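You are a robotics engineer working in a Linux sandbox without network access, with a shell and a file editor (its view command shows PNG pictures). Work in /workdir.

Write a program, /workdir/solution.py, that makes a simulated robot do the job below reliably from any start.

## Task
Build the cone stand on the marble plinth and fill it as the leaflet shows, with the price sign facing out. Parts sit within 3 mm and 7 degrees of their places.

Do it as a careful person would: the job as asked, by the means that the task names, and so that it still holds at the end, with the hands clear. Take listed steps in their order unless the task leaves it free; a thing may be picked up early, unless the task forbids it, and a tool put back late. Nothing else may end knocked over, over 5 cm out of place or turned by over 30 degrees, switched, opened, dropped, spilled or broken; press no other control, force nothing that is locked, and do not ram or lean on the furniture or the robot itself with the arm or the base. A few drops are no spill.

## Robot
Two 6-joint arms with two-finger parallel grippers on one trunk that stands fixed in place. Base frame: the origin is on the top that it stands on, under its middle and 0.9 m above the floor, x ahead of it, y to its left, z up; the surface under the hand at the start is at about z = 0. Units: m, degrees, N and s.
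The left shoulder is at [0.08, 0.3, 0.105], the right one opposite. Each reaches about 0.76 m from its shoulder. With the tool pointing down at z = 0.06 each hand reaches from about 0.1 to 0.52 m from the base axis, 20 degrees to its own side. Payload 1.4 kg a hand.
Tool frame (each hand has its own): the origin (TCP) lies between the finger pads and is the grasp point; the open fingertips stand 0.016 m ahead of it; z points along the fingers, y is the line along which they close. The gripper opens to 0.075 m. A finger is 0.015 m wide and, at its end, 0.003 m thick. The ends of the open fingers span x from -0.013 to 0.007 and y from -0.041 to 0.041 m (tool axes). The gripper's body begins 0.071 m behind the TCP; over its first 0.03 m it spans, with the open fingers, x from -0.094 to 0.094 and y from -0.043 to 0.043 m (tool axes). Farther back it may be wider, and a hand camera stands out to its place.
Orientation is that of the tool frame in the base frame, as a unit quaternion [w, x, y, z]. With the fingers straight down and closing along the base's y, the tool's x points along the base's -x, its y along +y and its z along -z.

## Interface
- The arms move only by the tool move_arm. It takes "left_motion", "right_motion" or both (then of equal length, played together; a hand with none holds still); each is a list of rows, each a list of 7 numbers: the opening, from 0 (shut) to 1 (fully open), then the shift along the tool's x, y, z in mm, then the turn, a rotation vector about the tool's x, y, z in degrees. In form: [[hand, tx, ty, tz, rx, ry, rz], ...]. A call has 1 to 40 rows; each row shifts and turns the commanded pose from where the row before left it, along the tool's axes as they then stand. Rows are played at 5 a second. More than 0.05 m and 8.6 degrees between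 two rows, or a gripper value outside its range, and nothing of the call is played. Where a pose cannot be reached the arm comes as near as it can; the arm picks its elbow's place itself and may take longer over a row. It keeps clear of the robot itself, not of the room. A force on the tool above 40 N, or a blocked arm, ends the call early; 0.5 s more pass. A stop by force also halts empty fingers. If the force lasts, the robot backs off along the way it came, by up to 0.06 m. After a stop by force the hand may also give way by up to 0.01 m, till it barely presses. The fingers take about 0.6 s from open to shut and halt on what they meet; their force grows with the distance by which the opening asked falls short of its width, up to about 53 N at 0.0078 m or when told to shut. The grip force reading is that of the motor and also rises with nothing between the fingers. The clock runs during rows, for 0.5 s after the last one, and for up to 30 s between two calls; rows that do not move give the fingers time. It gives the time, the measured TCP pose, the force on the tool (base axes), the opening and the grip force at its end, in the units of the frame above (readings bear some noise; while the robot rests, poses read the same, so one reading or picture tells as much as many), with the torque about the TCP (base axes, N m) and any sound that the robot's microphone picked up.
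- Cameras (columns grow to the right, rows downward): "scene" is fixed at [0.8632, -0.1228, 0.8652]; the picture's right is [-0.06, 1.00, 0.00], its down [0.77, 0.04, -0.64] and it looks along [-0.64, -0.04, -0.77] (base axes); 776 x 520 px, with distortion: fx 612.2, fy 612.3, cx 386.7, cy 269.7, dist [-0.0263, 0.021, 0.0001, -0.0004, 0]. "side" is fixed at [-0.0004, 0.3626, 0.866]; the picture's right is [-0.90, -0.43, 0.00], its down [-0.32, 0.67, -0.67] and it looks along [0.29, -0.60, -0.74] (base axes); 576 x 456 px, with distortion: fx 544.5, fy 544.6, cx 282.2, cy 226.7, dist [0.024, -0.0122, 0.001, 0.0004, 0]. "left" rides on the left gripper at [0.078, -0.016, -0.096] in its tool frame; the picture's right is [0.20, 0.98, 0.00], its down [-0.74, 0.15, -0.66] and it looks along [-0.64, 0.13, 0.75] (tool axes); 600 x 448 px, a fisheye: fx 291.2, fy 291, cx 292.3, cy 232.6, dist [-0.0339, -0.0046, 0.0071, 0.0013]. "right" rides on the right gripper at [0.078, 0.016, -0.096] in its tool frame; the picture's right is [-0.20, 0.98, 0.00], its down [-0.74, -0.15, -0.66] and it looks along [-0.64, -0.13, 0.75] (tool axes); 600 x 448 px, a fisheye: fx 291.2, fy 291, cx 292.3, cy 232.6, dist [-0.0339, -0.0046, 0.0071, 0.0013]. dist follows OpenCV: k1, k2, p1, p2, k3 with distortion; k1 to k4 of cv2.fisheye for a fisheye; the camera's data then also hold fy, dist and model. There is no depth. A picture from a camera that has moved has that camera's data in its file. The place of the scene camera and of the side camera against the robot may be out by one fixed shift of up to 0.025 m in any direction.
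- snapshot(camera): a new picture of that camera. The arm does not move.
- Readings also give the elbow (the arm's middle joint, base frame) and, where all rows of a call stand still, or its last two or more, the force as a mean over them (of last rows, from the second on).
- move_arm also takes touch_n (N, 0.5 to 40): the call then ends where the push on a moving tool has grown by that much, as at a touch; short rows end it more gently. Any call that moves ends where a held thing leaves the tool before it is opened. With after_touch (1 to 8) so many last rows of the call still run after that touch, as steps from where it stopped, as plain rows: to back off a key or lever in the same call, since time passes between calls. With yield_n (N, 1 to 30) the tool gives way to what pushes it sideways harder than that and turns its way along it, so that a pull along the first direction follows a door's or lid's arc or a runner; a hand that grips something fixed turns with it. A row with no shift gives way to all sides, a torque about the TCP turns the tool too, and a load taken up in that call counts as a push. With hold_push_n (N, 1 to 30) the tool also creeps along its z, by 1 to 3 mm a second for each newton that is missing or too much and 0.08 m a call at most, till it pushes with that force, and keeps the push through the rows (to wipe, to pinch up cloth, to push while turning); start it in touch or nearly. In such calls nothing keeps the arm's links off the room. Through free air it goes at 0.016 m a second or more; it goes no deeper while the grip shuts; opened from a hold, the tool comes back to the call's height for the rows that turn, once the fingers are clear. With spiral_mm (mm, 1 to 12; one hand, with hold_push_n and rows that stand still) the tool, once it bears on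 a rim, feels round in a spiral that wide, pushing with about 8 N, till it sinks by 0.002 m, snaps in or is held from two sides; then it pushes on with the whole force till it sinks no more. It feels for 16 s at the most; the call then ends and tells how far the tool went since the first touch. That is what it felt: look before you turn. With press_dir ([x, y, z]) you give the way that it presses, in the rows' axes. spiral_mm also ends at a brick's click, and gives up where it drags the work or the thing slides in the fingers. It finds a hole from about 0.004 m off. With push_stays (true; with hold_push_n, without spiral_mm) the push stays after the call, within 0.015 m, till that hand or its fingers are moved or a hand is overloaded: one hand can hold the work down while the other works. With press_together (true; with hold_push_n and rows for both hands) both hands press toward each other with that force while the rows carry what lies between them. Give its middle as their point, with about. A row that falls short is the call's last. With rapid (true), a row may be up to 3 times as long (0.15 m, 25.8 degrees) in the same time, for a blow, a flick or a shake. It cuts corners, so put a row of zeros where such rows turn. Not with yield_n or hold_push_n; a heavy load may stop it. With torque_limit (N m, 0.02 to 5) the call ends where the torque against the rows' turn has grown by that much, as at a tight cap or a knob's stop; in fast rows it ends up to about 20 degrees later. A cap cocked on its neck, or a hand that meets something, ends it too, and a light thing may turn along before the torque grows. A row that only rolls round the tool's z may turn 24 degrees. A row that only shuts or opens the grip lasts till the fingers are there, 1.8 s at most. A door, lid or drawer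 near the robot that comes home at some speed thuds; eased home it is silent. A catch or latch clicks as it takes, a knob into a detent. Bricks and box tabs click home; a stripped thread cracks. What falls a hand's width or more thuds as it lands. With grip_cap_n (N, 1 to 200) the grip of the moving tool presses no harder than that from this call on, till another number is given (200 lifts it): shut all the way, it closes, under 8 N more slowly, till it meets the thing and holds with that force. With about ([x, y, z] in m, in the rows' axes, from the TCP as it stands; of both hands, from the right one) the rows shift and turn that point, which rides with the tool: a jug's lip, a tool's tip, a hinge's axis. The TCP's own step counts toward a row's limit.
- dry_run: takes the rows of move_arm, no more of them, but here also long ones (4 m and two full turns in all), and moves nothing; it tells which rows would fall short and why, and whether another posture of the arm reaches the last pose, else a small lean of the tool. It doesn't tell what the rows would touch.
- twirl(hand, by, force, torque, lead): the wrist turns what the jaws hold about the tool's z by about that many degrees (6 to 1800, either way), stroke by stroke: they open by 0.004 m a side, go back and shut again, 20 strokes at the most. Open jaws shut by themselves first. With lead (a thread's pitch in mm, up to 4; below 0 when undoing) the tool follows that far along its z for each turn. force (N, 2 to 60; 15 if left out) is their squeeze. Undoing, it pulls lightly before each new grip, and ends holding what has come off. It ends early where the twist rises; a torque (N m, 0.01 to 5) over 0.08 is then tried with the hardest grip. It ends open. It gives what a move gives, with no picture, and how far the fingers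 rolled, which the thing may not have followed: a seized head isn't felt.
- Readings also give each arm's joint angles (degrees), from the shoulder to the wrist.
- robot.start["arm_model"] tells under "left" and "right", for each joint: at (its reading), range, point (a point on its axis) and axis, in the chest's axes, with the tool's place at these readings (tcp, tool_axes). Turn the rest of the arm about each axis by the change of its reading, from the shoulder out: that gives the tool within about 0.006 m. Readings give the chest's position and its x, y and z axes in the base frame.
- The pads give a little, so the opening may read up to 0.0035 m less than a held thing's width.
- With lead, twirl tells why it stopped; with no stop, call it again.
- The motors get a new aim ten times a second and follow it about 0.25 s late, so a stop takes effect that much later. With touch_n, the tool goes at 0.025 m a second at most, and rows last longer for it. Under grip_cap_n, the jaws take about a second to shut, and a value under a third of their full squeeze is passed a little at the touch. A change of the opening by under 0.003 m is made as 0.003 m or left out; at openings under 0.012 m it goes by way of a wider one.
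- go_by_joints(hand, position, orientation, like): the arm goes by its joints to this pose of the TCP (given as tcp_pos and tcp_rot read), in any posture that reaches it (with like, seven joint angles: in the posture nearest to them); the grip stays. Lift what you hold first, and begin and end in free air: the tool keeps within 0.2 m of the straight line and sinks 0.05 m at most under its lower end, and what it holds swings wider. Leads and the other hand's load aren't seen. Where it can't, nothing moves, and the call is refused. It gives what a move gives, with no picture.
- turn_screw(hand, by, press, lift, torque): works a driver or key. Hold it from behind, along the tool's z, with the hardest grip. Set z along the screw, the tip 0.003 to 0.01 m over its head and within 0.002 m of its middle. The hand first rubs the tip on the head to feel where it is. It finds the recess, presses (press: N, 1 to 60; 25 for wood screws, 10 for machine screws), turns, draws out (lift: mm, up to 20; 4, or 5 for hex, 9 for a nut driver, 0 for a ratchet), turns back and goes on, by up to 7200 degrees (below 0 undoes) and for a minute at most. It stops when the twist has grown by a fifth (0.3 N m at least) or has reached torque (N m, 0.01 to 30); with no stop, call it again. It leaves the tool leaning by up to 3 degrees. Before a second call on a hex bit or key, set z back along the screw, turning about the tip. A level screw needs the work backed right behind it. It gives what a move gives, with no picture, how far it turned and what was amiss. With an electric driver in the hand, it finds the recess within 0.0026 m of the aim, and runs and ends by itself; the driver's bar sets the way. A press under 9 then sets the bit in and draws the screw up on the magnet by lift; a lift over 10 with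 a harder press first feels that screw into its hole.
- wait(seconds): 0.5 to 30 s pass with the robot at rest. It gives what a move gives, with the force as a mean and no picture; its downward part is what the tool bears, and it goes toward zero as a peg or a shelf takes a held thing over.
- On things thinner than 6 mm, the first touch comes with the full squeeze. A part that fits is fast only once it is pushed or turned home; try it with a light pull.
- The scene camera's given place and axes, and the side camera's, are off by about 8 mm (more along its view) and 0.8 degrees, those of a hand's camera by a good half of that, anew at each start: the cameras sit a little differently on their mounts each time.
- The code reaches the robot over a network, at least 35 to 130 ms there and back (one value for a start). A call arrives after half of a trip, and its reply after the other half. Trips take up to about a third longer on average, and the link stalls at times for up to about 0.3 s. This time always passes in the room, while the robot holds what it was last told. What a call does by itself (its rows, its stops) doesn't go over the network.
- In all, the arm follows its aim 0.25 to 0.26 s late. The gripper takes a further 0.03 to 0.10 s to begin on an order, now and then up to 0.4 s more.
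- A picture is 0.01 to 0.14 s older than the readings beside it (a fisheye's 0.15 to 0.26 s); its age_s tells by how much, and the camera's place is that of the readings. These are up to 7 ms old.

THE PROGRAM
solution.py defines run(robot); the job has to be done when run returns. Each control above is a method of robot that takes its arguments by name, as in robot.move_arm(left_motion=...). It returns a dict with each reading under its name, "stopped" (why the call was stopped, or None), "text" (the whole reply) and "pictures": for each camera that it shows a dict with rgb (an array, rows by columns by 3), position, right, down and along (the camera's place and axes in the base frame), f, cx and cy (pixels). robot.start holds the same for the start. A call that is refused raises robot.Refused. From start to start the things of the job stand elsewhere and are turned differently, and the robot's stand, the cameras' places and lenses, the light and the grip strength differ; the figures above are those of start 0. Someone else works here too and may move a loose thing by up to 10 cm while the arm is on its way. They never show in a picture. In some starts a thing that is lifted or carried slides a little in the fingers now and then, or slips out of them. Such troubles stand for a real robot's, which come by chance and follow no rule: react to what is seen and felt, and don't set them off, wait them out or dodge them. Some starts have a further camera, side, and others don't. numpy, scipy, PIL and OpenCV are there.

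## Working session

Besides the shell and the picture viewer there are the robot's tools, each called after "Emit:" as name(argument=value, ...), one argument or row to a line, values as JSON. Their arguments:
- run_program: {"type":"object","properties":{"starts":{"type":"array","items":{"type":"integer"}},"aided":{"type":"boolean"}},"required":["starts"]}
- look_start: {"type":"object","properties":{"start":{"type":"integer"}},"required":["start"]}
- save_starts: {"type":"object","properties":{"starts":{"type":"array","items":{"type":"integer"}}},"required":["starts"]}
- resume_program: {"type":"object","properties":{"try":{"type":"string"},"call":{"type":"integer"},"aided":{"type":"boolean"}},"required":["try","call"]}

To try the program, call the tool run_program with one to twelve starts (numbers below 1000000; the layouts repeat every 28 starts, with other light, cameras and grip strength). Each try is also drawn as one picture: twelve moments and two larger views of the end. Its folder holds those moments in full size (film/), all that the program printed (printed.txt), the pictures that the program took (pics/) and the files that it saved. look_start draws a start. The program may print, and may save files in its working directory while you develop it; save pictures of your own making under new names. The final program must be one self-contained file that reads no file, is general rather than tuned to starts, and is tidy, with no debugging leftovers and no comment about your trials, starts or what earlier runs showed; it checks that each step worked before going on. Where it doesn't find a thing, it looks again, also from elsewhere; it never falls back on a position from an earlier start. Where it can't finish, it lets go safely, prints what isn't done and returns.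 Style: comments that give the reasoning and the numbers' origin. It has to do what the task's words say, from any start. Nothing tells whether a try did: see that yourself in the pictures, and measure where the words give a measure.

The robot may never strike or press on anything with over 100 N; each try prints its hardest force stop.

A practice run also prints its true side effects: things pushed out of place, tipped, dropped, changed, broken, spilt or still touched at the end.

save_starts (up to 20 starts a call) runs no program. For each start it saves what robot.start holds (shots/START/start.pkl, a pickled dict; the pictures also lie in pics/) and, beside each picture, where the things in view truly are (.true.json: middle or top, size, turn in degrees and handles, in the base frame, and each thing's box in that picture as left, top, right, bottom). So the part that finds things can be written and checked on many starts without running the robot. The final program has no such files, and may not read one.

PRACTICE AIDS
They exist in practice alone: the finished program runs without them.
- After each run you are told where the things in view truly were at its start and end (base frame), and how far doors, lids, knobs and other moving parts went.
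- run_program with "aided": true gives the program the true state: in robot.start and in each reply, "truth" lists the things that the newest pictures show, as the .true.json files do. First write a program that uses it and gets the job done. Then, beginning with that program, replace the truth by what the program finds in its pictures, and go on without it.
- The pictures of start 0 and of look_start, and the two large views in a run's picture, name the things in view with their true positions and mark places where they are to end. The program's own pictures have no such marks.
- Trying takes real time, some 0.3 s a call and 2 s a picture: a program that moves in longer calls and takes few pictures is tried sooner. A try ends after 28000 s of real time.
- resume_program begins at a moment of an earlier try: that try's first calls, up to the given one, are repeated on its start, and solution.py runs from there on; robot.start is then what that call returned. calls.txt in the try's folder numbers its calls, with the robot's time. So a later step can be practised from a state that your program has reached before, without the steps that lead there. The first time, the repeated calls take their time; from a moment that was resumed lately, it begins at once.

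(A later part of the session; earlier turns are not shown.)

```bash
cd /workdir; ls; ls runs | tail -12; wc -l src/*.py; grep -n '!!\|PICK\|PLACE\|plan\|DET\|REVIEW' runs/013_start237/printed.txt | head -80
```

```text
__pycache__
a1.py
a2.py
a3.py
a4.py
a5.py
ana.py
cal18.pkl
cm.py
dev
dv.py
ed.py
fake.py
geo.py
kin0.py
mk.sh
mont.py
pics
rp.py
runs
sb.py
sh.py
shots
solution.py
src
src_v1
src_v2
src_v3
src_v4
start0
t1.py
t10.py
t11.py
t12.py
t13.py
t14.py
t15.py
t16.py
t17.py
t18.py
t19.py
t2.py
t20.py
t21.py
t22.py
t23.py
t24.py
t25.py
t26.py
t3.py
t4.py
t5.py
t6.py
t7.py
t8.py
t9.py
tr.py
v
zm.py
012_start198
012_start200
012_start204
012_start209
012_start214
012_start217
013_start228
013_start232
013_start237
013_start242
013_start243
013_start248
   196 src/p1_maths.py
   286 src/p2_shapes.py
   283 src/p3_belief.py
   349 src/p4_vision.py
   241 src/p5_plan.py
   186 src/p6_move.py
   449 src/p7_job.py
  1990 total
1:#7 36s look s DET[pl [ 273.2 -119.9    0. ] 82/85] DET[cobo [414.  156.3  -0. ] 148/178] DET[le [ 551.4 -204.1    0. ] 156/160] DET[yeco [354.7 285.4  26.7] 84/93] DET[grco [411.6  92.1  26.7] 84/99]
3:#12 62s look r pl+102/103(5) DET[reco [536.9  89.5  27.3] 90/103]
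6:#23 117s look r DET[pabo [ 294.4 -428.3   -0. ] 82/108]
27:#68 319s plan first upright 0.0 right direct 0s
28:#68 319s PICK first upright right at [ 303.3 -498.7   54.8] grasp [ 0.  0. 27.] y [0. 1. 0.] z [ 0.  0. -1.] w 6.0 tool z [ 0. -0. -1.] lift 28
34:#78 339s plan first upright 0.0 right direct 0s
35:#78 339s PLACE first upright goal [163.6 -52.1  52.4] release 0
45:#102 404s plan second upright 0.0 right direct 0s
46:#102 404s PICK second upright right at [ 213.  -498.9   54.4] grasp [-0.8  0.  26.9] y [0. 1. 0.] z [ 0.3  0.  -1. ] w 6.0 tool z [ 0.3 -0.  -1. ] lift 28
52:#115 428s plan second upright 0.0 right direct 0s
53:#115 428s PLACE second upright goal [ 371.1 -151.3   52.5] release 0
63:#138 482s plan shelf 0.0 right direct 0s
64:#138 482s PICK shelf right at [ 293.3 -378.9   28.7] grasp [0. 0. 3.] y [0. 1. 0.] z [ 0.  0. -1.] w 57.0 tool z [ 0. -0. -1.] lift 28
70:#148 500s plan shelf 0.0 right direct 0s
71:#148 500s PLACE shelf goal [ 267.3 -101.7   82.2] release 0
82:#182 580s plan yellow cone 1.1 left direct 1s
83:#182 580s PICK yellow cone left at [336.3 284.6  26.7] grasp [ 3.  0. 44.] y [-0. -1. -0.] z [-1.  0. -0.] w 55.0 tool z [-0.1 -0.3 -0.9] lift 28
84:#186 595s look l pl+92/95(3) yeco+80/90(5) DET[boca [375.  310.2  -0. ] 40/40]
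89:#193 604s plan yellow cone 3.2 left via 5s
90:#193 604s PLACE yellow cone stopover [183.3 132.9  16.5] release 1.5
97:#208 642s plan yellow cone 0.1 left direct 2s
98:#208 642s PICK yellow cone left at [182.1 132.6  18. ] grasp [ 2.9  0.  34.8] y [-0. -1. -0.] z [-1.   0.  -0.3] w 55.0 tool z [-0.   0.1 -1. ] lift 28
104:#219 664s plan yellow cone 0.2 left direct 1s
105:#219 664s PLACE yellow cone goal [ 270.9 -101.    73.2] release 1.5
115:#249 749s look l pl+40/40(0) reco-13/100(1)>12/99(6)>50/74(5406) DET[reco [646.8  62.7  20.3] 92/102]
117:#251 758s plan red cone inf right direct 26s
118:#251 !! no good grasp brings the red cone on
120:#254 796s plan green cone 3.3 left via 2s
121:#254 796s PICK green cone left at [394.1  92.6  26.6] grasp [ 2.6  0.  32.5] y [-0. -1. -0.] z [-0.9  0.   0.5] w 52.0 tool z [ 0.5  0.4 -0.7] lift 28
127:#267 821s plan green cone 3.3 left via 1s
128:#267 821s PLACE green cone stopover [178.6 123.   16.5] release 1.5
135:#285 867s plan green cone 0.2 left direct 1s
136:#285 867s PICK green cone left at [178.6 123.1  17.1] grasp [ 2.9  0.  34.8] y [-0. -1. -0.] z [-1.   0.  -0.3] w 55.0 tool z [ 0.   0.1 -1. ] lift 28
142:#297 888s plan green cone 0.2 left direct 1s
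143:#297 888s PLACE green cone goal [ 332.2 -130.3   73.3] release 1.5
145:#299 !! the green cone slipped out of the fingers
147:#301 902s plan red cone inf right direct 22s
148:#301 !! no good grasp brings the red cone on
149:#304 936s look s pl+33/33(0) DET[grco [173.   88.7  40.6] 72/88]
151:#307 954s plan green cone 0.6 left direct 1s
152:#307 954s PICK green cone left at [179.1 106.3  18.3] grasp [ 2.9  0.  34.8] y [-0. -1. -0.] z [-1.   0.  -0.3] w 55.0 tool z [ 0.3  0.  -1. ] lift 28
158:#317 972s plan green cone 0.2 left direct 1s
159:#317 972s PLACE green cone goal [ 332.3 -130.4   73.3] release 1.5
170:#347 1058s plan red cone inf right direct 22s
171:#347 !! no good grasp brings the red cone on
173:#349 1088s plan red cone inf right direct 28s
174:#349 !! no good grasp brings the red cone on
176:#351 1123s plan red cone inf right direct 22s
177:#351 !! no good grasp brings the red cone on
179:#353 1153s plan red cone inf right direct 27s
180:#353 !! no good grasp brings the red cone on
182:#355 1188s plan red cone inf right direct 28s
183:#355 !! no good grasp brings the red cone on
185:#357 1223s plan red cone inf right direct 25s
186:#357 !! no good grasp brings the red cone on
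188:#360 1262s plan red cone inf right direct 28s
189:#360 !! no good grasp brings the red cone on
191:#362 1296s plan red cone inf right direct 27s
192:#362 !! no good grasp brings the red cone on
194:#364 1329s plan red cone inf right direct 27s
195:#364 !! no good grasp brings the red cone on
```

```bash
cd /workdir; cat src/p1*.py src/p2*.py src/p3*.py
```

```text
"""Build the cone stand on the marble plinth and fill it as the leaflet shows.

The leaflet's steps: two uprights into the plinth's end slots, the shelf onto their tabs, the
red, yellow and green cone into the shelf (left to right, seen from the sign's side), and last
the price sign into its slot with the text facing out.

The arms read their own pose wrong by several degrees, while the slots leave half a millimetre
of play. So the program fits the outlines of the known shapes to the hand cameras' pictures and
feeds them to one Kalman filter, which learns the errors of both arms together with the places
of all things. Grasps, views and paths are planned on that estimate, and every pick and every
placing is checked in new pictures.

Lengths are in mm and angles in radians; the robot's interface is converted where it is called.
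"""
import collections
import itertools

import cv2
import numpy as np
from numpy.linalg import inv, norm
from scipy.spatial.transform import Rotation

DEG = np.pi / 180
X, Y, Z = np.eye(3)
EYE = np.eye(4)
RANDOM = np.random.default_rng(1)


class Trouble(Exception):
    """A step did not work; the message says what is amiss."""


# ---------------------------------------------------------------- poses
# Poses are 4 x 4 matrices. All helpers also take stacks of them.

def rotation(vector):
    vector = np.array(vector, float)
    return Rotation.from_rotvec(vector.reshape(-1, 3)).as_matrix().reshape(*vector.shape[:-1], 3, 3)


def pose(R, p):
    R, p = np.asarray(R, float), np.asarray(p, float)
    T = np.zeros(np.broadcast_shapes(R.shape[:-2], p.shape[:-1]) + (4, 4))
    T[..., :3, :3], T[..., :3, 3], T[..., 3, 3] = R, p, 1
    return T


def shift(x, y, z):
    return pose(np.eye(3), np.stack(np.broadcast_arrays(x, y, z), -1))


def turn(axis, angle):
    return pose(rotation(np.multiply.outer(angle, axis)), np.zeros(3))


def motion(step):
    """The pose that a six-vector (shift, rotation vector) stands for."""
    step = np.asarray(step, float)
    return pose(rotation(step[..., 3:]), step[..., :3])


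def step_between(A, B):
    """The six-vector that takes pose A to pose B, in A's own axes."""
    D = inv(A) @ B
    return np.r_[D[:3, 3], Rotation.from_matrix(D[:3, :3]).as_rotvec()]


def adjoint(T):
    """Converts a small step in T's own axes into the same motion in the outer axes."""
    R = T[:3, :3]
    return np.block([[R, np.cross(T[:3, 3], R.T).T], [np.zeros((3, 3)), R]])


def moved(T, points):
    return points @ np.swapaxes(T[..., :3, :3], -1, -2) + T[..., None, :3, 3]


def unit(v):
    return v / np.maximum(norm(v, axis=-1, keepdims=True), 1e-9)


def dot(a, b):
    return np.einsum('...i,...i', a, b)


def spread(shift_mm, turn_deg):
    """Standard deviations of a pose, each given for all three axes or axis by axis."""
    return np.r_[np.broadcast_to(shift_mm, 3), np.broadcast_to(turn_deg, 3) * DEG]


def straight(A, B, step_mm=12, step_deg=4):
    """Poses on the straight way from A to B, both included."""
    step = step_between(A, B)
    count = int(max(norm(step[:3]) / step_mm, norm(step[3:]) / (step_deg * DEG))) + 1
    return A @ motion(np.linspace(0, 1, count + 1)[:, None] * step)


# ---------------------------------------------------------------- the arm's build
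# Link lengths and joint ranges are those of robot.start["arm_model"], with each joint's zero
# moved so that all joints at zero make the offsets below line up with the base axes.

JOINT_AXES = np.array([Z, Y, Y, Y, X, Z])
LINKS = np.array([[0, 0, 0], [20, 0, 0], [0, 0, 264], [245, 0, 60], [0, 0, -74], [0, 0, 0]], float)
FLANGE = pose(np.diag([-1, 1, -1]), [-44, 0, -166.3])
JOINT_LOW = np.array([-148, -88, -88, -178, -88, -118]) * DEG
JOINT_HIGH = np.array([148, 118, 85, -2, 88, 118]) * DEG
SHOULDERS = {'left': shift(60, 300, 105), 'right': shift(60, -300, 105)}


def link_frames(base, q):
    """The frames of the six joints and of the tool, (..., 7, 4, 4)."""
    T, frames = base, []
    for joint, (axis, link) in enumerate(zip(JOINT_AXES, LINKS)):
        T = T @ pose(rotation(q[..., joint, None] * axis), link)
        frames.append(T)
    return np.stack(frames + [T @ FLANGE], -3)


def joint_angles(base, tool):
    """Joint angles for tool poses, in closed form; NaN where the arm is too short.

    The last two axes meet in a point of the arm's upright plane, which gives the first joint.
    The tool's z then gives the wrist's pitch and yaw, and a triangle shoulder and elbow."""
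    T = inv(base) @ tool @ inv(FLANGE)
    x, y, z = np.moveaxis(T[..., :3, 3], -1, 0)
    heading = np.arctan2(y, x)
    R = rotation(-heading[..., None] * Z) @ T[..., :3, :3]
    yaw = -np.arcsin(np.clip(R[..., 1, 2], -1, 1))
    pitch = np.arctan2(R[..., 0, 2], R[..., 2, 2])
    roll = np.arctan2(R[..., 1, 0], R[..., 1, 1])
    out = np.hypot(x, y) - LINKS[1, 0] - LINKS[4, 2] * np.sin(pitch)
    up = z - LINKS[4, 2] * np.cos(pitch)
    upper, fore = norm(LINKS[2]), norm(LINKS[3])
    cosine = (out ** 2 + up ** 2 - upper ** 2 - fore ** 2) / (2 * upper * fore)
    bend = np.where(abs(cosine) <= 1, np.arccos(np.clip(cosine, -1, 1)), np.nan)
    shoulder = np.arctan2(out, up) - np.arctan2(fore * np.sin(bend), upper + fore * np.cos(bend))
    elbow = bend - np.arctan2(LINKS[3, 0], LINKS[3, 2])
    return np.stack([heading, shoulder, elbow, pitch - shoulder - elbow, yaw, roll], -1)


def joint_room(q):
    """How far the tightest joint is from its end; a nearly straight elbow counts as an end."""
    straight_elbow = 12 * DEG - np.arctan2(LINKS[3, 0], LINKS[3, 2])
    room = np.minimum(np.minimum(q - JOINT_LOW, JOINT_HIGH - q).min(-1), q[..., 2] - straight_elbow)
    return np.nan_to_num(room, nan=-1)


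def weight_torques(frames):
    """Torque (N m) of the arm's own weight about each joint; the masses (kg) are rough guesses
    that only set the shape of the sag, whose size the filter learns."""
    p = frames[:, :3, 3] / 1000
    axes = np.einsum('jab,jb->ja', frames[:6, :3, :3], JOINT_AXES)
    masses = [(1, 1.2, (p[1] + p[2]) / 2), (2, 1.0, (p[2] + p[3]) / 2), (3, 0.4, p[4]),
              (5, 0.9, p[5] - 0.06 * axes[5])]
    torques = np.zeros(6)
    for last, mass, centre in masses:
        torques[:last + 1] += dot(np.cross(centre - p[:last + 1], -9.8 * mass * Z), axes[:last + 1])
    return torques


# The robot's bulk as balls (x, y, z, radius), for clearance and for what hides what. The sizes
# are those of the task's description, filled in from pictures of one hand taken by the other.
GAP_OPEN = 75.0
FINGER_SECTIONS = [(13.5, -2, 3), (8, -7, 3.5), (2, -12, 4), (-5, -18, 5), (-13, -26, 6.5),
                   (-22, -35, 9.5), (-33, -47, 14), (-45, -66, 19), (-58, -92, 23)]  # z, back, thick
FINGER = np.array([(x, thick / 2, z, thick / 2 + 0.3) for z, back, thick in FINGER_SECTIONS
                   for x in np.linspace(back + thick / 2, 8 - thick / 2,
                                        int((8 - back) / max(6, 1.2 * thick)) + 1)]
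                  + [(4, thick - 4, z, 4.5) for z, back, thick in FINGER_SECTIONS[-4:]])
PALM = np.array([(x, y, -78, 18) for x in (-74, -52, -30, -9) for y in (-25, 0, 25)]
                + [(-44, 0, z, 33) for z in (-105, -135, -165)]
                + [(x, 0, -118, 12) for x in (0, 20, 40, 60)] + [(90, 0, -113, 24)], float)
ARM_BALLS = ([(0, (0, 0, z), 42) for z in (-70, -30)]
             + [(1, (0, 0, z), 40) for z in np.linspace(0, 264, 7)]
             + [(2, (x, 0, 60), 36) for x in np.linspace(10, 245, 7)]
             + [(3, (0, 0, -40), 38), (3, (30, 0, -74), 38), (3, (65, 0, -74), 38)])  # frame, centre, radius


def hand_balls(side, gap):
    """The balls of a hand in its tool frame; the fingers come first."""
    finger = FINGER + [0, gap / 2, 0, 0]
    palm = PALM.copy()
    palm[:, 1] += (-16 if side == 'left' else 16) * np.clip((palm[:, 0] + 9) / 99, 0, 1)
    return np.vstack([finger, finger * [1, -1, 1, 1], palm])


def arm_balls(frames):
    index, centres, radii = (np.array(column) for column in zip(*ARM_BALLS))
    at = moved(frames[..., index, :, :], centres[:, None, :].astype(float))[..., 0, :]
    return np.concatenate([at, np.broadcast_to(radii[:, None], at.shape[:-1] + (1,))], -1)


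def moved_balls(T, balls):
    at = moved(T, balls[:, :3])
    return np.concatenate([at, np.broadcast_to(balls[:, 3:], at.shape[:-1] + (1,))], -1)


# ---------------------------------------------------------------- the things' shapes
# All measures were fitted to pictures of the parts from many sides.

WHITE, DARK, WOOD, PINK, RED, YELLOW, GREEN = range(7)
ON_EDGE = turn(X, 90 * DEG)  # stands an outline up: its second axis becomes z


class Solid:
    """An outline with holes and its distance field. It is extruded to its thickness, or,
    without one, turned about its second axis."""

    def __init__(self, rings, thickness=None, frame=EYE):
        self.rings = [np.array(ring, float) for ring in rings]
        self.thickness, self.frame = thickness, frame
        low, high = self.rings[0].min(0), self.rings[0].max(0)
        half = thickness / 2 if thickness else high[0]
        self.low, self.high = np.r_[low, -half], np.r_[high, half]
        self.pixel, self.corner = max(0.25, (high - low).max() / 600), low - 12
        mask = np.zeros(((high - low + 24) / self.pixel).astype(int)[::-1], np.uint8)
        cv2.fillPoly(mask, [np.rint((ring - self.corner) / self.pixel * 16).astype(np.int32)
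                            for ring in self.rings], 1, shift=4)
        self.field = self.pixel * (cv2.distanceTransform(1 - mask, cv2.DIST_L2, 5)
                                   - cv2.distanceTransform(mask, cv2.DIST_L2, 5))

    def box_distance(self, points):
        beyond = np.maximum(self.low - points, points - self.high)
        return norm(np.maximum(beyond, 0), axis=-1) + np.minimum(beyond.max(-1), 0)

    def distance(self, points):
        """Signed distance of points given in the solid's own frame."""
        u, v, w = np.moveaxis(points, -1, 0)
        if not self.thickness:
            u = np.hypot(u, w)
        rows, columns = self.field.shape
        flat = self.field[np.clip((v - self.corner[1]) / self.pixel + 0.5, 0, rows - 1).astype(int),
                          np.clip((u - self.corner[0]) / self.pixel + 0.5, 0, columns - 1).astype(int)]
        if self.thickness:
            deep = abs(w) - self.thickness / 2
            flat = np.where((flat > 0) & (deep > 0), np.hypot(flat, deep), np.maximum(flat, deep))
        return np.maximum(flat, self.box_distance(points))

    def blocks(self, eye, points):
        """Which of the sight lines from the eye to the points pass through the solid."""
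        ray = points - eye
        ends = (np.array([self.low, self.high])[:, None] - eye) / np.where(ray == 0, 1e-9, ray)
        enter = np.maximum(ends.min(0).max(-1), 0)
        leave = np.minimum(ends.max(0).min(-1), 1 - 1.5 / norm(ray, axis=-1))
        hit = enter < leave
        along = np.linspace(enter[hit], leave[hit], 14)[1:-1, :, None]
        hit[hit] = self.distance(eye + along * ray[hit]).min(0, initial=1) < -0.5
        return hit

    def balls(self):
        """Balls that fill the solid, for its clearance while it is carried."""
        if not self.thickness:
            heights = np.linspace(self.low[1] + 2, self.high[1] - 8, 14)
            centres = np.outer(heights, Y)
            radii = np.maximum(-self.distance(centres), 2) + 1
        else:
            half = self.thickness / 2
            axes = [np.linspace(low + half, high - half, int((high - low) / (3.5 * half)) + 2)
                    for low, high in zip(self.low[:2], self.high[:2])]
            centres = np.array(list(itertools.product(*axes, [0])))
            centres = centres[self.distance(centres) < 1]
            radii = np.full(len(centres), half)
        return np.c_[moved(self.frame, centres), radii]


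def disc(radius, x=0, y=0):
    angles = np.linspace(0, 2 * np.pi, 64, endpoint=False)
    return radius * np.c_[np.cos(angles), np.sin(angles)] + [x, y]


def oblong(width, height, x=0, y=0, corner=0):
    """A rectangle, counter-clockwise, with rounded corners if a radius is given."""
    signs = np.array([(1, 1), (-1, 1), (-1, -1), (1, -1)])
    centres = signs * [width / 2 - corner, height / 2 - corner] + [x, y]
    return np.repeat(centres, 16, 0) + disc(corner) if corner else centres


def mirrored(half):
    """The whole outline of a right half that is listed from bottom to top."""
    half = np.array(half, float)
    return np.vstack([half, half[::-1] * [-1, 1]])


def block(size, centre):
    return Solid([oblong(*size[:2])], size[2], shift(*centre))


# When an edge shows: as part of the silhouette; the same, but not beyond a face that is seen at a
# glancing angle; whenever its face shows; the same, even at a glancing angle; or as the
# silhouette of its wall alone, while the face is turned away.
SILHOUETTE, NOT_GLANCING, WITH_FACE, EVEN_GLANCING, WITHOUT_FACE = range(5)


def ring_edges(ring, spacing, frame, level, face, colour, when, hole=False):
    """Samples along a ring that lies at a level of a frame, on a face that looks up or down.

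    A row holds the point, the normal of that face, the normal of the wall beside it, when the
    edge shows, and its inner colour."""
    sides = np.roll(ring, -1, 0) - ring
    lengths = norm(sides, axis=1)
    ends = np.cumsum(lengths)
    count = max(int(ends[-1] / spacing), 8)
    arcs = (np.arange(count) + 0.5) * ends[-1] / count
    side = np.searchsorted(ends, arcs)
    along = unit(sides)
    points = ring[side] + along[side] * (arcs - ends[side] + lengths[side])[:, None]
    sharp = ring[dot(along, np.roll(along, 1, 0)) < 0.85]
    keep = norm(points[:, None] - sharp, axis=2).min(1, initial=9) > 1.2  # corners blur
    walls = np.c_[along[side, 1], -along[side, 0], np.zeros(count)] * (-1 if hole else 1)
    return np.c_[moved(frame, np.c_[points, np.full(count, level)]),
                 np.tile(face * frame[:3, 2], (count, 1)), walls @ frame[:3, :3].T,
                 np.full(count, when), np.full(count, colour)][keep]


def solid_edges(solid, spacing, colour, rings=(0,), faces=(1, -1), when=SILHOUETTE):
    return np.vstack([ring_edges(solid.rings[ring], spacing, solid.frame, face * solid.thickness / 2,
                                 face, colour, when, hole=ring > 0)
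                      for ring in rings for face in faces])


def corner_edges(solid, colour):
    """Samples on the short edges that run across a plate at its outer corners."""
    ring, R = solid.rings[0], solid.frame[:3, :3]
    along = unit(np.roll(ring, -1, 0) - ring)
    walls = np.c_[along[:, 1], -along[:, 0], np.zeros(len(ring))]
    before = np.roll(walls, 1, 0)
    return np.array([np.r_[moved(solid.frame, np.array([[*ring[i], level]]))[0], R @ before[i],
                           R @ unit(walls[i] - before[i] * dot(walls[i], before[i])), SILHOUETTE, colour]
                     for i in np.flatnonzero(np.cross(before, walls)[:, 2] > 0.7)
                     for level in (-solid.thickness / 5, solid.thickness / 5)])
< truncated lines 331-440 >
def sign_shape():
    """The text is on a black panel on the face that looks along -y. The panel's wooden frame is
    1.5 mm wide and looks black too in shade, so the middle of the frame serves as its edge.
    At a glancing angle, the varnish mirrors what lies beyond it."""
    body = Solid([mirrored([(12, -25.75), (12, SIGN_FOOT), (29, SIGN_FOOT), (29, 25.75)])], 6, ON_EDGE)
    wood = solid_edges(body, 2.2, WOOD, when=NOT_GLANCING)
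    wood[(wood[:, 1] < 0) & (wood[:, 2] > SIGN_FOOT - 0.1), 9] = WITHOUT_FACE
    panel = ring_edges(oblong(56.5, 36.5, 0, 6.75), 2.2, ON_EDGE, 3, 1, DARK, EVEN_GLANCING)
    return Shape(WOOD, [body], [wood, corner_edges(body, WOOD), panel],
                 [shift(0, 0, 3) @ turn(X, way * 90 * DEG) for way in (1, -1)], roughness=0.25)


BOARD_TOP, HOLDER_TOP = 10, 24
RACK_X, RACK_HOLES, RACK_TOP = -30, (0, -85, 85), 60


def parts_board_shape():
    """A board with a slotted holder for the uprights and the sign, and two bearers for the shelf."""
    base = block((260, 280, BOARD_TOP), (0, 0, BOARD_TOP / 2))
    return Shape(WOOD, [base, block((50, 250, 14), (70, 0, 17))]
                 + [block((70, 16, 14), (-50, y, 17)) for y in (-95, 95)],
                 [solid_edges(base, 9, WOOD)], roughness=0.5)


def cone_board_shape():
    """A board with a rack, whose three holes look black."""
    base, rack = block((260, 280, BOARD_TOP), (0, 0, BOARD_TOP / 2)), block((56, 250, 50), (RACK_X, 0, 35))
    holes = [ring_edges(disc(14.5, RACK_X, y), 4, EYE, RACK_TOP, 1, DARK, WITH_FACE) for y in RACK_HOLES]
    return Shape(WOOD, [base, rack], [solid_edges(base, 9, WOOD)] + holes, roughness=0.5)


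def leaflet_shape():
    """A card that leans back on a stand and faces -y."""
    card = Solid([oblong(420, 300, 0, 150)], 3, shift(0, -95.5, 5) @ turn(X, 60.3 * DEG))
    stand = Solid([[(-92, 0), (97, 0), (40, 225)]], 270, turn(Z, 90 * DEG) @ ON_EDGE)
    return Shape(WHITE, [card, stand], [solid_edges(card, 9, WHITE, faces=[1], when=WITH_FACE)], roughness=3)


def cap_shape():
    body = Solid([disc(16)], 14, shift(0, 0, 7))
    return Shape(WHITE, [body], [solid_edges(body, 2.5, WHITE)], roughness=1)


# ---------------------------------------------------------------- what is believed

class Belief:
    """A Kalman filter over the arms' errors and the things' poses.

    Each member keeps its own mean, takes corrections by nudge() and tells by sensitivity() how
    the filter's variables move it (as a motion in the base axes). The covariance is kept here."""

    def __init__(self):
        self.members, self.cov = [], np.zeros((0, 0))

    def add(self, member, deviations):
        member.slot = slice(len(self.cov), len(self.cov) + len(deviations))
        self.members.append(member)
        self.cov = np.pad(self.cov, (0, len(deviations)))
        self.cov[member.slot, member.slot] = np.diag(np.square(deviations))

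    def fade(self, member, kept, deviations):
        """Keeps only a share of what is known of each variable; the rest is new doubt."""
        self.cov[member.slot] *= np.reshape(kept, (-1, 1))
        self.cov[:, member.slot] *= kept
        self.cov[member.slot, member.slot] += np.diag((1 - np.square(kept)) * np.square(deviations))

    def relation(self, viewer, thing):
        """The thing's pose in the viewer's frame, and how the variables move it (in its axes)."""
        count, T = len(self.cov), thing.pose
        return inv(viewer.pose) @ T, adjoint(inv(T)) @ (thing.sensitivity(count) - viewer.sensitivity(count))

    def doubt(self, viewer, thing):
        """The same pose with its covariance."""
        T, H = self.relation(viewer, thing)
        return T, H @ self.cov @ H.T + np.diag(spread(0.02, 0.01) ** 2)

    def surprise(self, viewer, thing, fit):
        """How far a fitted pose is from the believed one, in squared standard deviations."""
        T, cov = self.doubt(viewer, thing)
        away = step_between(fit.seen, T)
        return away @ np.linalg.solve(np.eye(6) + fit.information @ cov, fit.information @ away)

    def correct(self, viewer, thing, fit):
        """Takes in a fitted pose. The step is repeated, as first errors are far from linear."""
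        total, seen, information = np.zeros(len(self.cov)), fit.seen, fit.information
        for _ in range(3):
            T, H = self.relation(viewer, thing)
            gain = self.cov @ H.T @ inv(np.eye(6) + information @ H @ self.cov @ H.T) @ information
            step = gain @ (H @ total - step_between(seen, T)) - total
            total += step
            for member in self.members:
                member.nudge(step[member.slot])
        self.cov -= gain @ H @ self.cov
        self.cov = (self.cov + self.cov.T) / 2


class Body:
    """A member of the filter with a pose in the frame of what carries it: an arm, a thing or the table."""

    def __init__(self, belief):
        self.belief, self.carrier, self.local = belief, None, None
        belief.add(self, np.zeros(6))

    @property
    def known(self):
        return self.local is not None and (not isinstance(self.carrier, Body) or self.carrier.known)

    @property
    def pose(self):
        return self.carrier.pose @ self.local if self.carrier else self.local

    def scatter(self, deviations):
        """The covariance of the pose, for deviations along and about the carrier's axes."""
        A = np.kron(np.eye(2), self.local[:3, :3].T) * deviations
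        return A @ A.T

    def hand_over(self, carrier, deviations):
        """Leaves the body where it is, but has something else carry it."""
        self.put(carrier, inv(carrier.pose) @ self.pose if carrier else self.pose, deviations)

    def loosen(self, deviations):
        self.belief.cov[self.slot, self.slot] += self.scatter(deviations)

    def put(self, carrier, local, deviations):
        self.carrier, self.local = carrier, local
        self.belief.fade(self, np.zeros(6), np.zeros(6))
        self.loosen(deviations)

    def nudge(self, step):
        if self.local is not None:
            self.local = self.local @ motion(step)

    def sensitivity(self, count):
        J = self.carrier.sensitivity(count) if self.carrier else np.zeros((6, count))
        J[:, self.slot] += adjoint(self.pose)
        return J


class Thing(Body):
    """flat: it always stands level on the table.
    misses: in how many pictures it has failed to show since it was last seen.
    confirmed: a second picture has shown it where it was found.
    seats: the places that are made for it, and where it is looked for first.
    last_spot: where it got lost."""

    def __init__(self, belief, name, shape, flat):
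        super().__init__(belief)
        self.name, self.shape, self.flat = name, shape, flat
        self.misses, self.confirmed, self.seats, self.last_spot = 0, False, [], None

    @property
    def held(self):
        return isinstance(self.carrier, Arm)

    @property
    def is_sure(self):
        """Whether it can be relied on to be where it is believed; one poor picture is forgiven."""
        return self.known and self.confirmed and self.misses < 2

    @property
    def leeway(self):
        """What a nudge or a slide may change. Between the pads, a plate can only move within
        their plane; a round thing can also roll a little."""
        if self.flat:
            return spread((4, 4, 0), (0, 0, 2))
        across = (0.03 if self.shape.solids[0].thickness else 0.4) if self.held else 1
        return spread(3, 500 / self.shape.size) * [1, across, 1, across, 1, across]

    def lose(self):
        self.last_spot, self.carrier, self.local = self.pose[:2, 3], None, None
        self.misses, self.confirmed = 0, False


class Arm:
    """An arm as it truly stands: its joint readings plus the errors that the filter learns."""
    BASE, OFFSET, SAG, PLAY, MOUNT = (slice(i, i + 6) for i in range(0, 30, 6))
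    # The task gives 2 to 6 degrees for the hand, and about 5 mm and 0.5 degrees for its camera.
    # PLAY is backlash and all else that changes from one posture to the next.
    DEVIATIONS = np.r_[spread(4, 1.2), np.array([1, 1.5, 1.5, 2, 2, 4]) * DEG,
                       np.array([0, 0.15, 0.2, 1, 1, 0]) * DEG,
                       np.array([0.12, 0.1, 0.1, 0.15, 0.15, 0.2]) * DEG, spread((4, 4, 9), 0.4)]

    def __init__(self, belief, side, start):
        self.belief, self.side = belief, side
        self.errors = np.zeros(30)
        belief.add(self, self.DEVIATIONS)
        self.q, self.held = None, None
        self.setbacks = []  # tool poses at which a step has failed
        self.take(start)
        self.command, self.grip = self.read, min(self.gap / GAP_OPEN, 1)
        self.camera = HandCamera(self, start['pictures'][side])

    def take(self, reply):
        """Takes over the readings of a reply."""
        w, x, y, z = reply[self.side + '_tcp_rot']
        self.read = pose(Rotation.from_quat([x, y, z, w]).as_matrix(),
                         np.multiply(reply[self.side + '_tcp_pos'], 1000))
        self.gap = 1000 * reply[self.side + '_finger_gap']
        q = joint_angles(SHOULDERS[self.side], self.read)
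        if np.isnan(q).any():  # rounding can put a stretched arm just out of its own reach
            q = np.delete(reply[self.side + '_joint angles'], 2) * DEG - np.array([0, 0, 90, 90, 90, 0]) * DEG
            q *= [-1, 1, 1, 1, 1, 1] if self.side == 'left' else [1, 1, 1, 1, -1, -1]
        if self.q is not None:
            change = np.maximum(abs(q - self.q) - 0.05 * DEG, 0)  # less is the readings' rounding
            kept = np.ones(30)
            kept[self.PLAY] = np.exp(-change / (1.5 * DEG) - norm(change) / (20 * DEG))
            self.errors *= kept
            self.belief.fade(self, kept, self.DEVIATIONS)
        self.q = q
        self.nudge(0)

    def strain(self, times):
        """Forgets the play, and allows so many times more of it: a touch bends the arm unseen."""
        kept = np.ones(30)
        kept[self.PLAY] = 0
        self.belief.fade(self, kept, times * self.DEVIATIONS)
        self.nudge(self.errors * (kept - 1))

    def nudge(self, step):
        self.errors += step
        self.base = SHOULDERS[self.side] @ motion(self.errors[self.BASE])
        self.frames = link_frames(self.base, self.q + self.joint_errors(self.q))
        self.pose = self.frames[6]

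    def joint_errors(self, q):
        torques = weight_torques(link_frames(EYE, q))
        return self.errors[self.OFFSET] + self.errors[self.SAG] * torques + self.errors[self.PLAY]

    def sensitivity(self, count, frames=None):
        frames = self.frames if frames is None else frames
        axes = np.einsum('jab,jb->ja', frames[:6, :3, :3], JOINT_AXES)
        joints = np.c_[np.cross(frames[:6, :3, 3], axes), axes].T
        J = np.zeros((6, count))
        J[:, self.slot] = np.c_[adjoint(self.base), joints, joints * weight_torques(frames), joints,
                                np.zeros((6, 6))]
        return J

    def posture(self, tool):
        """The true joint angles that put the tool at these poses."""
        return joint_angles(self.base, tool)

    def room(self, posture):
        """How far these postures are from the joints' ends, which hold for the readings."""
        return joint_room(posture - self.errors[self.OFFSET])

    def reading_for(self, posture):
        """What the tool's pose will read in this true posture."""
        return link_frames(SHOULDERS[self.side], posture - self.joint_errors(posture))[6]

    def balls(self):
        return np.vstack([moved_balls(self.pose, hand_balls(self.side, self.gap)), arm_balls(self.frames)])


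class Camera:
    """A lens in the model of cv2.fisheye: the radius in the picture is a polynomial of the angle."""

    def __init__(self, name, shot):
        self.name = name
        self.given = pose(np.array([shot['right'], shot['down'], shot['along']]).T, np.multiply(shot['position'], 1000))
        self.focal = np.array([shot['f'], shot['fy']], np.float32)
        self.centre = np.array([shot['cx'], shot['cy']], np.float32)
        self.size = np.array(shot['rgb'].shape[1::-1])
        self.bend, self.rim = np.array(shot['dist'], np.float32), 307  # a fisheye is black from 314 px out
        if shot['model'] != 'fisheye':  # over its narrow field, an ordinary lens fits the same model
            angles = np.linspace(0.01, 0.8, 50)
            flat, (k1, k2) = np.tan(angles), shot['dist'][:2]
            stretch = flat * (1 + k1 * flat ** 2 + k2 * flat ** 4) / angles - 1
            self.bend = np.linalg.lstsq(angles[:, None] ** [2, 4, 6, 8], stretch)[0].astype(np.float32)
            self.rim = np.inf

    def project(self, points):
        points = np.asarray(points, np.float32)
        off_axis = np.hypot(points[..., 0], points[..., 1]) + 1e-9
        angle = np.arctan2(off_axis, points[..., 2])
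        square, k = np.minimum(angle * angle, 2), self.bend
        scale = angle * (1 + square * (k[0] + square * (k[1] + square * (k[2] + square * k[3])))) / off_axis
        return points[..., :2] * scale[..., None] * self.focal + self.centre

    def rays(self, pixels):
        flat = (pixels - self.centre) / self.focal
        angles = np.linspace(0, 1.4, 200)
        radii = (self.project(np.c_[np.sin(angles), 0 * angles, np.cos(angles)])[:, 0]
                 - self.centre[0]) / self.focal[0]
        angle = np.interp(norm(flat, axis=-1), radii, angles)
        return np.c_[unit(flat) * np.sin(angle)[:, None], np.cos(angle)]

    def resolves(self, shape, poses):
        """Whether a shape at these poses in the camera's frame spans enough pixels to be told."""
        return self.focal[0] * shape.size > 40 * norm(poses[..., :3, 3], axis=-1)

    def covers(self, pixels):
        """Which pixels lie well inside the picture."""
        u, v = pixels[..., 0], pixels[..., 1]
        return ((u > 3) & (v > 3) & (u < self.size[0] - 4) & (v < self.size[1] - 4)
                & ((u - self.centre[0]) ** 2 + (v - self.centre[1]) ** 2 < self.rim ** 2))


class FixedCamera(Camera, Body):
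    """The camera that overlooks the table; the task gives its place to about 2 cm and 0.8 degrees."""

    def __init__(self, belief, name, shot):
        Camera.__init__(self, name, shot)
        Body.__init__(self, belief)
        self.put(None, self.given, spread(15, 0.7))


class HandCamera(Camera):

    def __init__(self, arm, shot):
        super().__init__(arm.side, shot)
        self.arm, self.given_mount = arm, inv(arm.read) @ self.given

    @property
    def mount(self):
        return self.given_mount @ motion(self.arm.errors[Arm.MOUNT])

    @property
    def pose(self):
        return self.arm.pose @ self.mount

    def sensitivity(self, count, frames=None):
        frames = self.arm.frames if frames is None else frames
        J = self.arm.sensitivity(count, frames)
        J[:, self.arm.slot][:, Arm.MOUNT] = adjoint(frames[6] @ self.mount)
        return J
```

```bash
cd /workdir; sed -n 133,250p src/p2*.py
```

```text
                     for i in np.flatnonzero(np.cross(before, walls)[:, 2] > 0.7)
                     for level in (-solid.thickness / 5, solid.thickness / 5)])


class Shape:
    """What is known of a kind of thing.

    rests: the poses in which it lies or stands on a surface at z = 0.
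    symmetries: the turns that leave it looking the same.
    roughness: how far (mm) even a perfect fit of this model may be off."""

    def __init__(self, colour, solids, edges, rests=(EYE,), symmetries=(EYE,), roughness=0.15):
        self.colour, self.solids = colour, solids
        self.size = norm(solids[0].high - solids[0].low)
        self.roughness = np.diag(spread(roughness, 1.5 * roughness / self.size / DEG) ** 2)
        self.edges = np.vstack(edges)
        self.when, self.colours = self.edges[:, 9:].T.astype(int)
        self.telling = np.ones(len(self.edges), bool)
        # An edge that runs away from the eye is short in the picture, so fewer of its samples count.
        self.dither = np.arange(len(self.edges)) * 0.618 % 1 * 0.7
        self.rests, self.symmetries = np.array(rests), np.array(symmetries)
        self.balls = solids[0].balls()

    def outline(self, eye, pick=slice(None)):
        """The edge samples as seen from an eye in the shape's frame: their points, the directions
        across them that lead away from their colour, and whether they face the eye."""
        points, face, wall = np.split(self.edges[pick, :9], 3, 1)
        ray = unit(points - eye[..., None, :])
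        a, b = dot(ray, face), dot(ray, wall)
        across = unit(abs(a)[..., None] * wall - (np.sign(a) * b)[..., None] * face)
        showing = np.choose(self.when[pick], [(a < 0) != (b < 0), np.where(b < 0, a >= 0, a < -0.25),
                                              a < -0.2, a < -0.04, (a > -0.04) & (b < 0)])
        return np.broadcast_to(points, ray.shape), across, showing & (np.hypot(a, b) > self.dither[pick])


class ConeShape(Shape):
    """A paper cone with a white band and snacks on top; z runs from the tip to the rim."""
    SLOPE, TIP, RIM, TOP = 0.2195, -66.5, 50.5, 66.5  # heights from the middle of the whole
    RIM_RADIUS = 28

    def __init__(self, colour):
        body = Solid([mirrored([(self.radius(self.TIP), self.TIP), (self.RIM_RADIUS, self.RIM),
                                (19, self.TOP)])], frame=ON_EDGE)
        heights = np.r_[np.arange(self.TIP + 4, 31, 3.5), 42, 45, 48]
        flanks = np.zeros((2 * len(heights), 11))
        flanks[:, 2], flanks[:, 1], flanks[:, 10] = np.repeat(heights, 2), np.tile([1, -1], len(heights)), colour
        self.flank_count = len(flanks)
        lean = np.arctan(self.SLOPE)
        lying = shift(0, 0, self.radius(0) * np.cos(lean)) @ turn(Y, 90 * DEG - lean)
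        hoops = [self.hoop(34, 1, colour), self.hoop(39, -1, colour), self.hoop(self.RIM, 1, colour),
                 self.hoop(self.RIM, 1, colour, WITHOUT_FACE)]
        super().__init__(colour, [body], [flanks, *hoops], [lying, shift(0, 0, -self.TIP)],
                         turn(Z, np.arange(0, 360, 15) * DEG), 0.5)
        self.telling[:self.flank_count] = False  # its flanks would fit a cone of any size

    def radius(self, height):
        return self.RIM_RADIUS + self.SLOPE * (height - self.RIM)

    def hoop(self, height, way, colour, when=WITH_FACE):
        """Samples on a circle where the paper's colour ends, going up (way = 1) or down."""
        out = np.c_[disc(1)[::2], np.zeros(32)]
        return np.c_[out * self.radius(height) + height * Z, unit(out - self.SLOPE * Z),
                     way * unit(out * self.SLOPE + Z), np.full(32, when), np.full(32, colour)]

    def outline(self, eye, pick=slice(None)):
        """The two flanks run where the sight lines graze the cone, so they move with the eye."""
        points, across, showing = (np.array(part) for part in super().outline(eye, pick))
        flank = np.arange(len(self.edges))[pick] < self.flank_count
        side, height = self.edges[pick][flank][:, 1:3].T
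        x, y, z = np.moveaxis(eye[..., None, :], -1, 0)
        cosine = self.radius(z) / np.maximum(np.hypot(x, y), 1e-6)
        angle = np.arctan2(y, x) + side * np.arccos(np.clip(cosine, -1, 1))
        out = np.stack([np.cos(angle), np.sin(angle), 0 * angle], -1)
        points[..., flank, :] = out * self.radius(height)[:, None] + np.outer(height, Z)
        across[..., flank, :] = unit(out - self.SLOPE * Z)
        showing[..., flank] = abs(cosine) < 0.9
        return points, across, showing


HALF_TURN = turn(Z, np.pi)
PLINTH_TOP = 22
SLOT_X, ROW_Y, CONE_PITCH, SIGN_Y = 115, 14, 68, -40  # the plinth's holes; the sign's side is -y
UPRIGHT_FOOT, UPRIGHT_SHOULDER = -30.25, 25.75  # heights of the upright's ledges above its middle
SIGN_FOOT = -12.25


def plinth_shape():
    body = Solid([oblong(270, 116, corner=4), oblong(24.8, 6.8, 0, SIGN_Y)]
                 + [oblong(6.8, 40.8, x, ROW_Y) for x in (-SLOT_X, SLOT_X)]
                 + [disc(7, x, ROW_Y) for x in (-CONE_PITCH, 0, CONE_PITCH)],
                 PLINTH_TOP, shift(0, 0, PLINTH_TOP / 2))
    return Shape(WHITE, [body], [solid_edges(body, 9, WHITE, faces=[1], when=WITH_FACE),
                                 solid_edges(body, 4, WHITE, range(1, 7), [1], WITH_FACE)])


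def upright_shape():
    along = np.linspace(-1, 1, 21)
    waist = np.c_[19.3 + 8.7 * along ** 2, np.linspace(UPRIGHT_FOOT, UPRIGHT_SHOULDER, 21)]
    body = Solid([mirrored([(20, -43.75), (20, UPRIGHT_FOOT), *waist, (14, UPRIGHT_SHOULDER), (14, 43.75)])],
                 6, ON_EDGE)
    return Shape(PINK, [body], [solid_edges(body, 2.5, PINK), corner_edges(body, PINK)],
                 [shift(0, 0, 3) @ ON_EDGE], [EYE, HALF_TURN])


def shelf_shape():
    body = Solid([oblong(260, 58, corner=10)] + [disc(21, x) for x in (-CONE_PITCH, 0, CONE_PITCH)]
                 + [oblong(6.8, 28.8, x) for x in (-SLOT_X, SLOT_X)], 8)
    return Shape(WHITE, [body], [solid_edges(body, 6, WHITE, range(4)),
                                 solid_edges(body, 4, WHITE, (4, 5), when=WITH_FACE)],
                 [shift(0, 0, 4)], [EYE, HALF_TURN, turn(X, np.pi), turn(Y, np.pi)])


def sign_shape():
    """The text is on a black panel on the face that looks along -y. The panel's wooden frame is
    1.5 mm wide and looks black too in shade, so the middle of the frame serves as its edge.
    At a glancing angle, the varnish mirrors what lies beyond it."""
    body = Solid([mirrored([(12, -25.75), (12, SIGN_FOOT), (29, SIGN_FOOT), (29, 25.75)])], 6, ON_EDGE)
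    wood = solid_edges(body, 2.2, WOOD, when=NOT_GLANCING)
```

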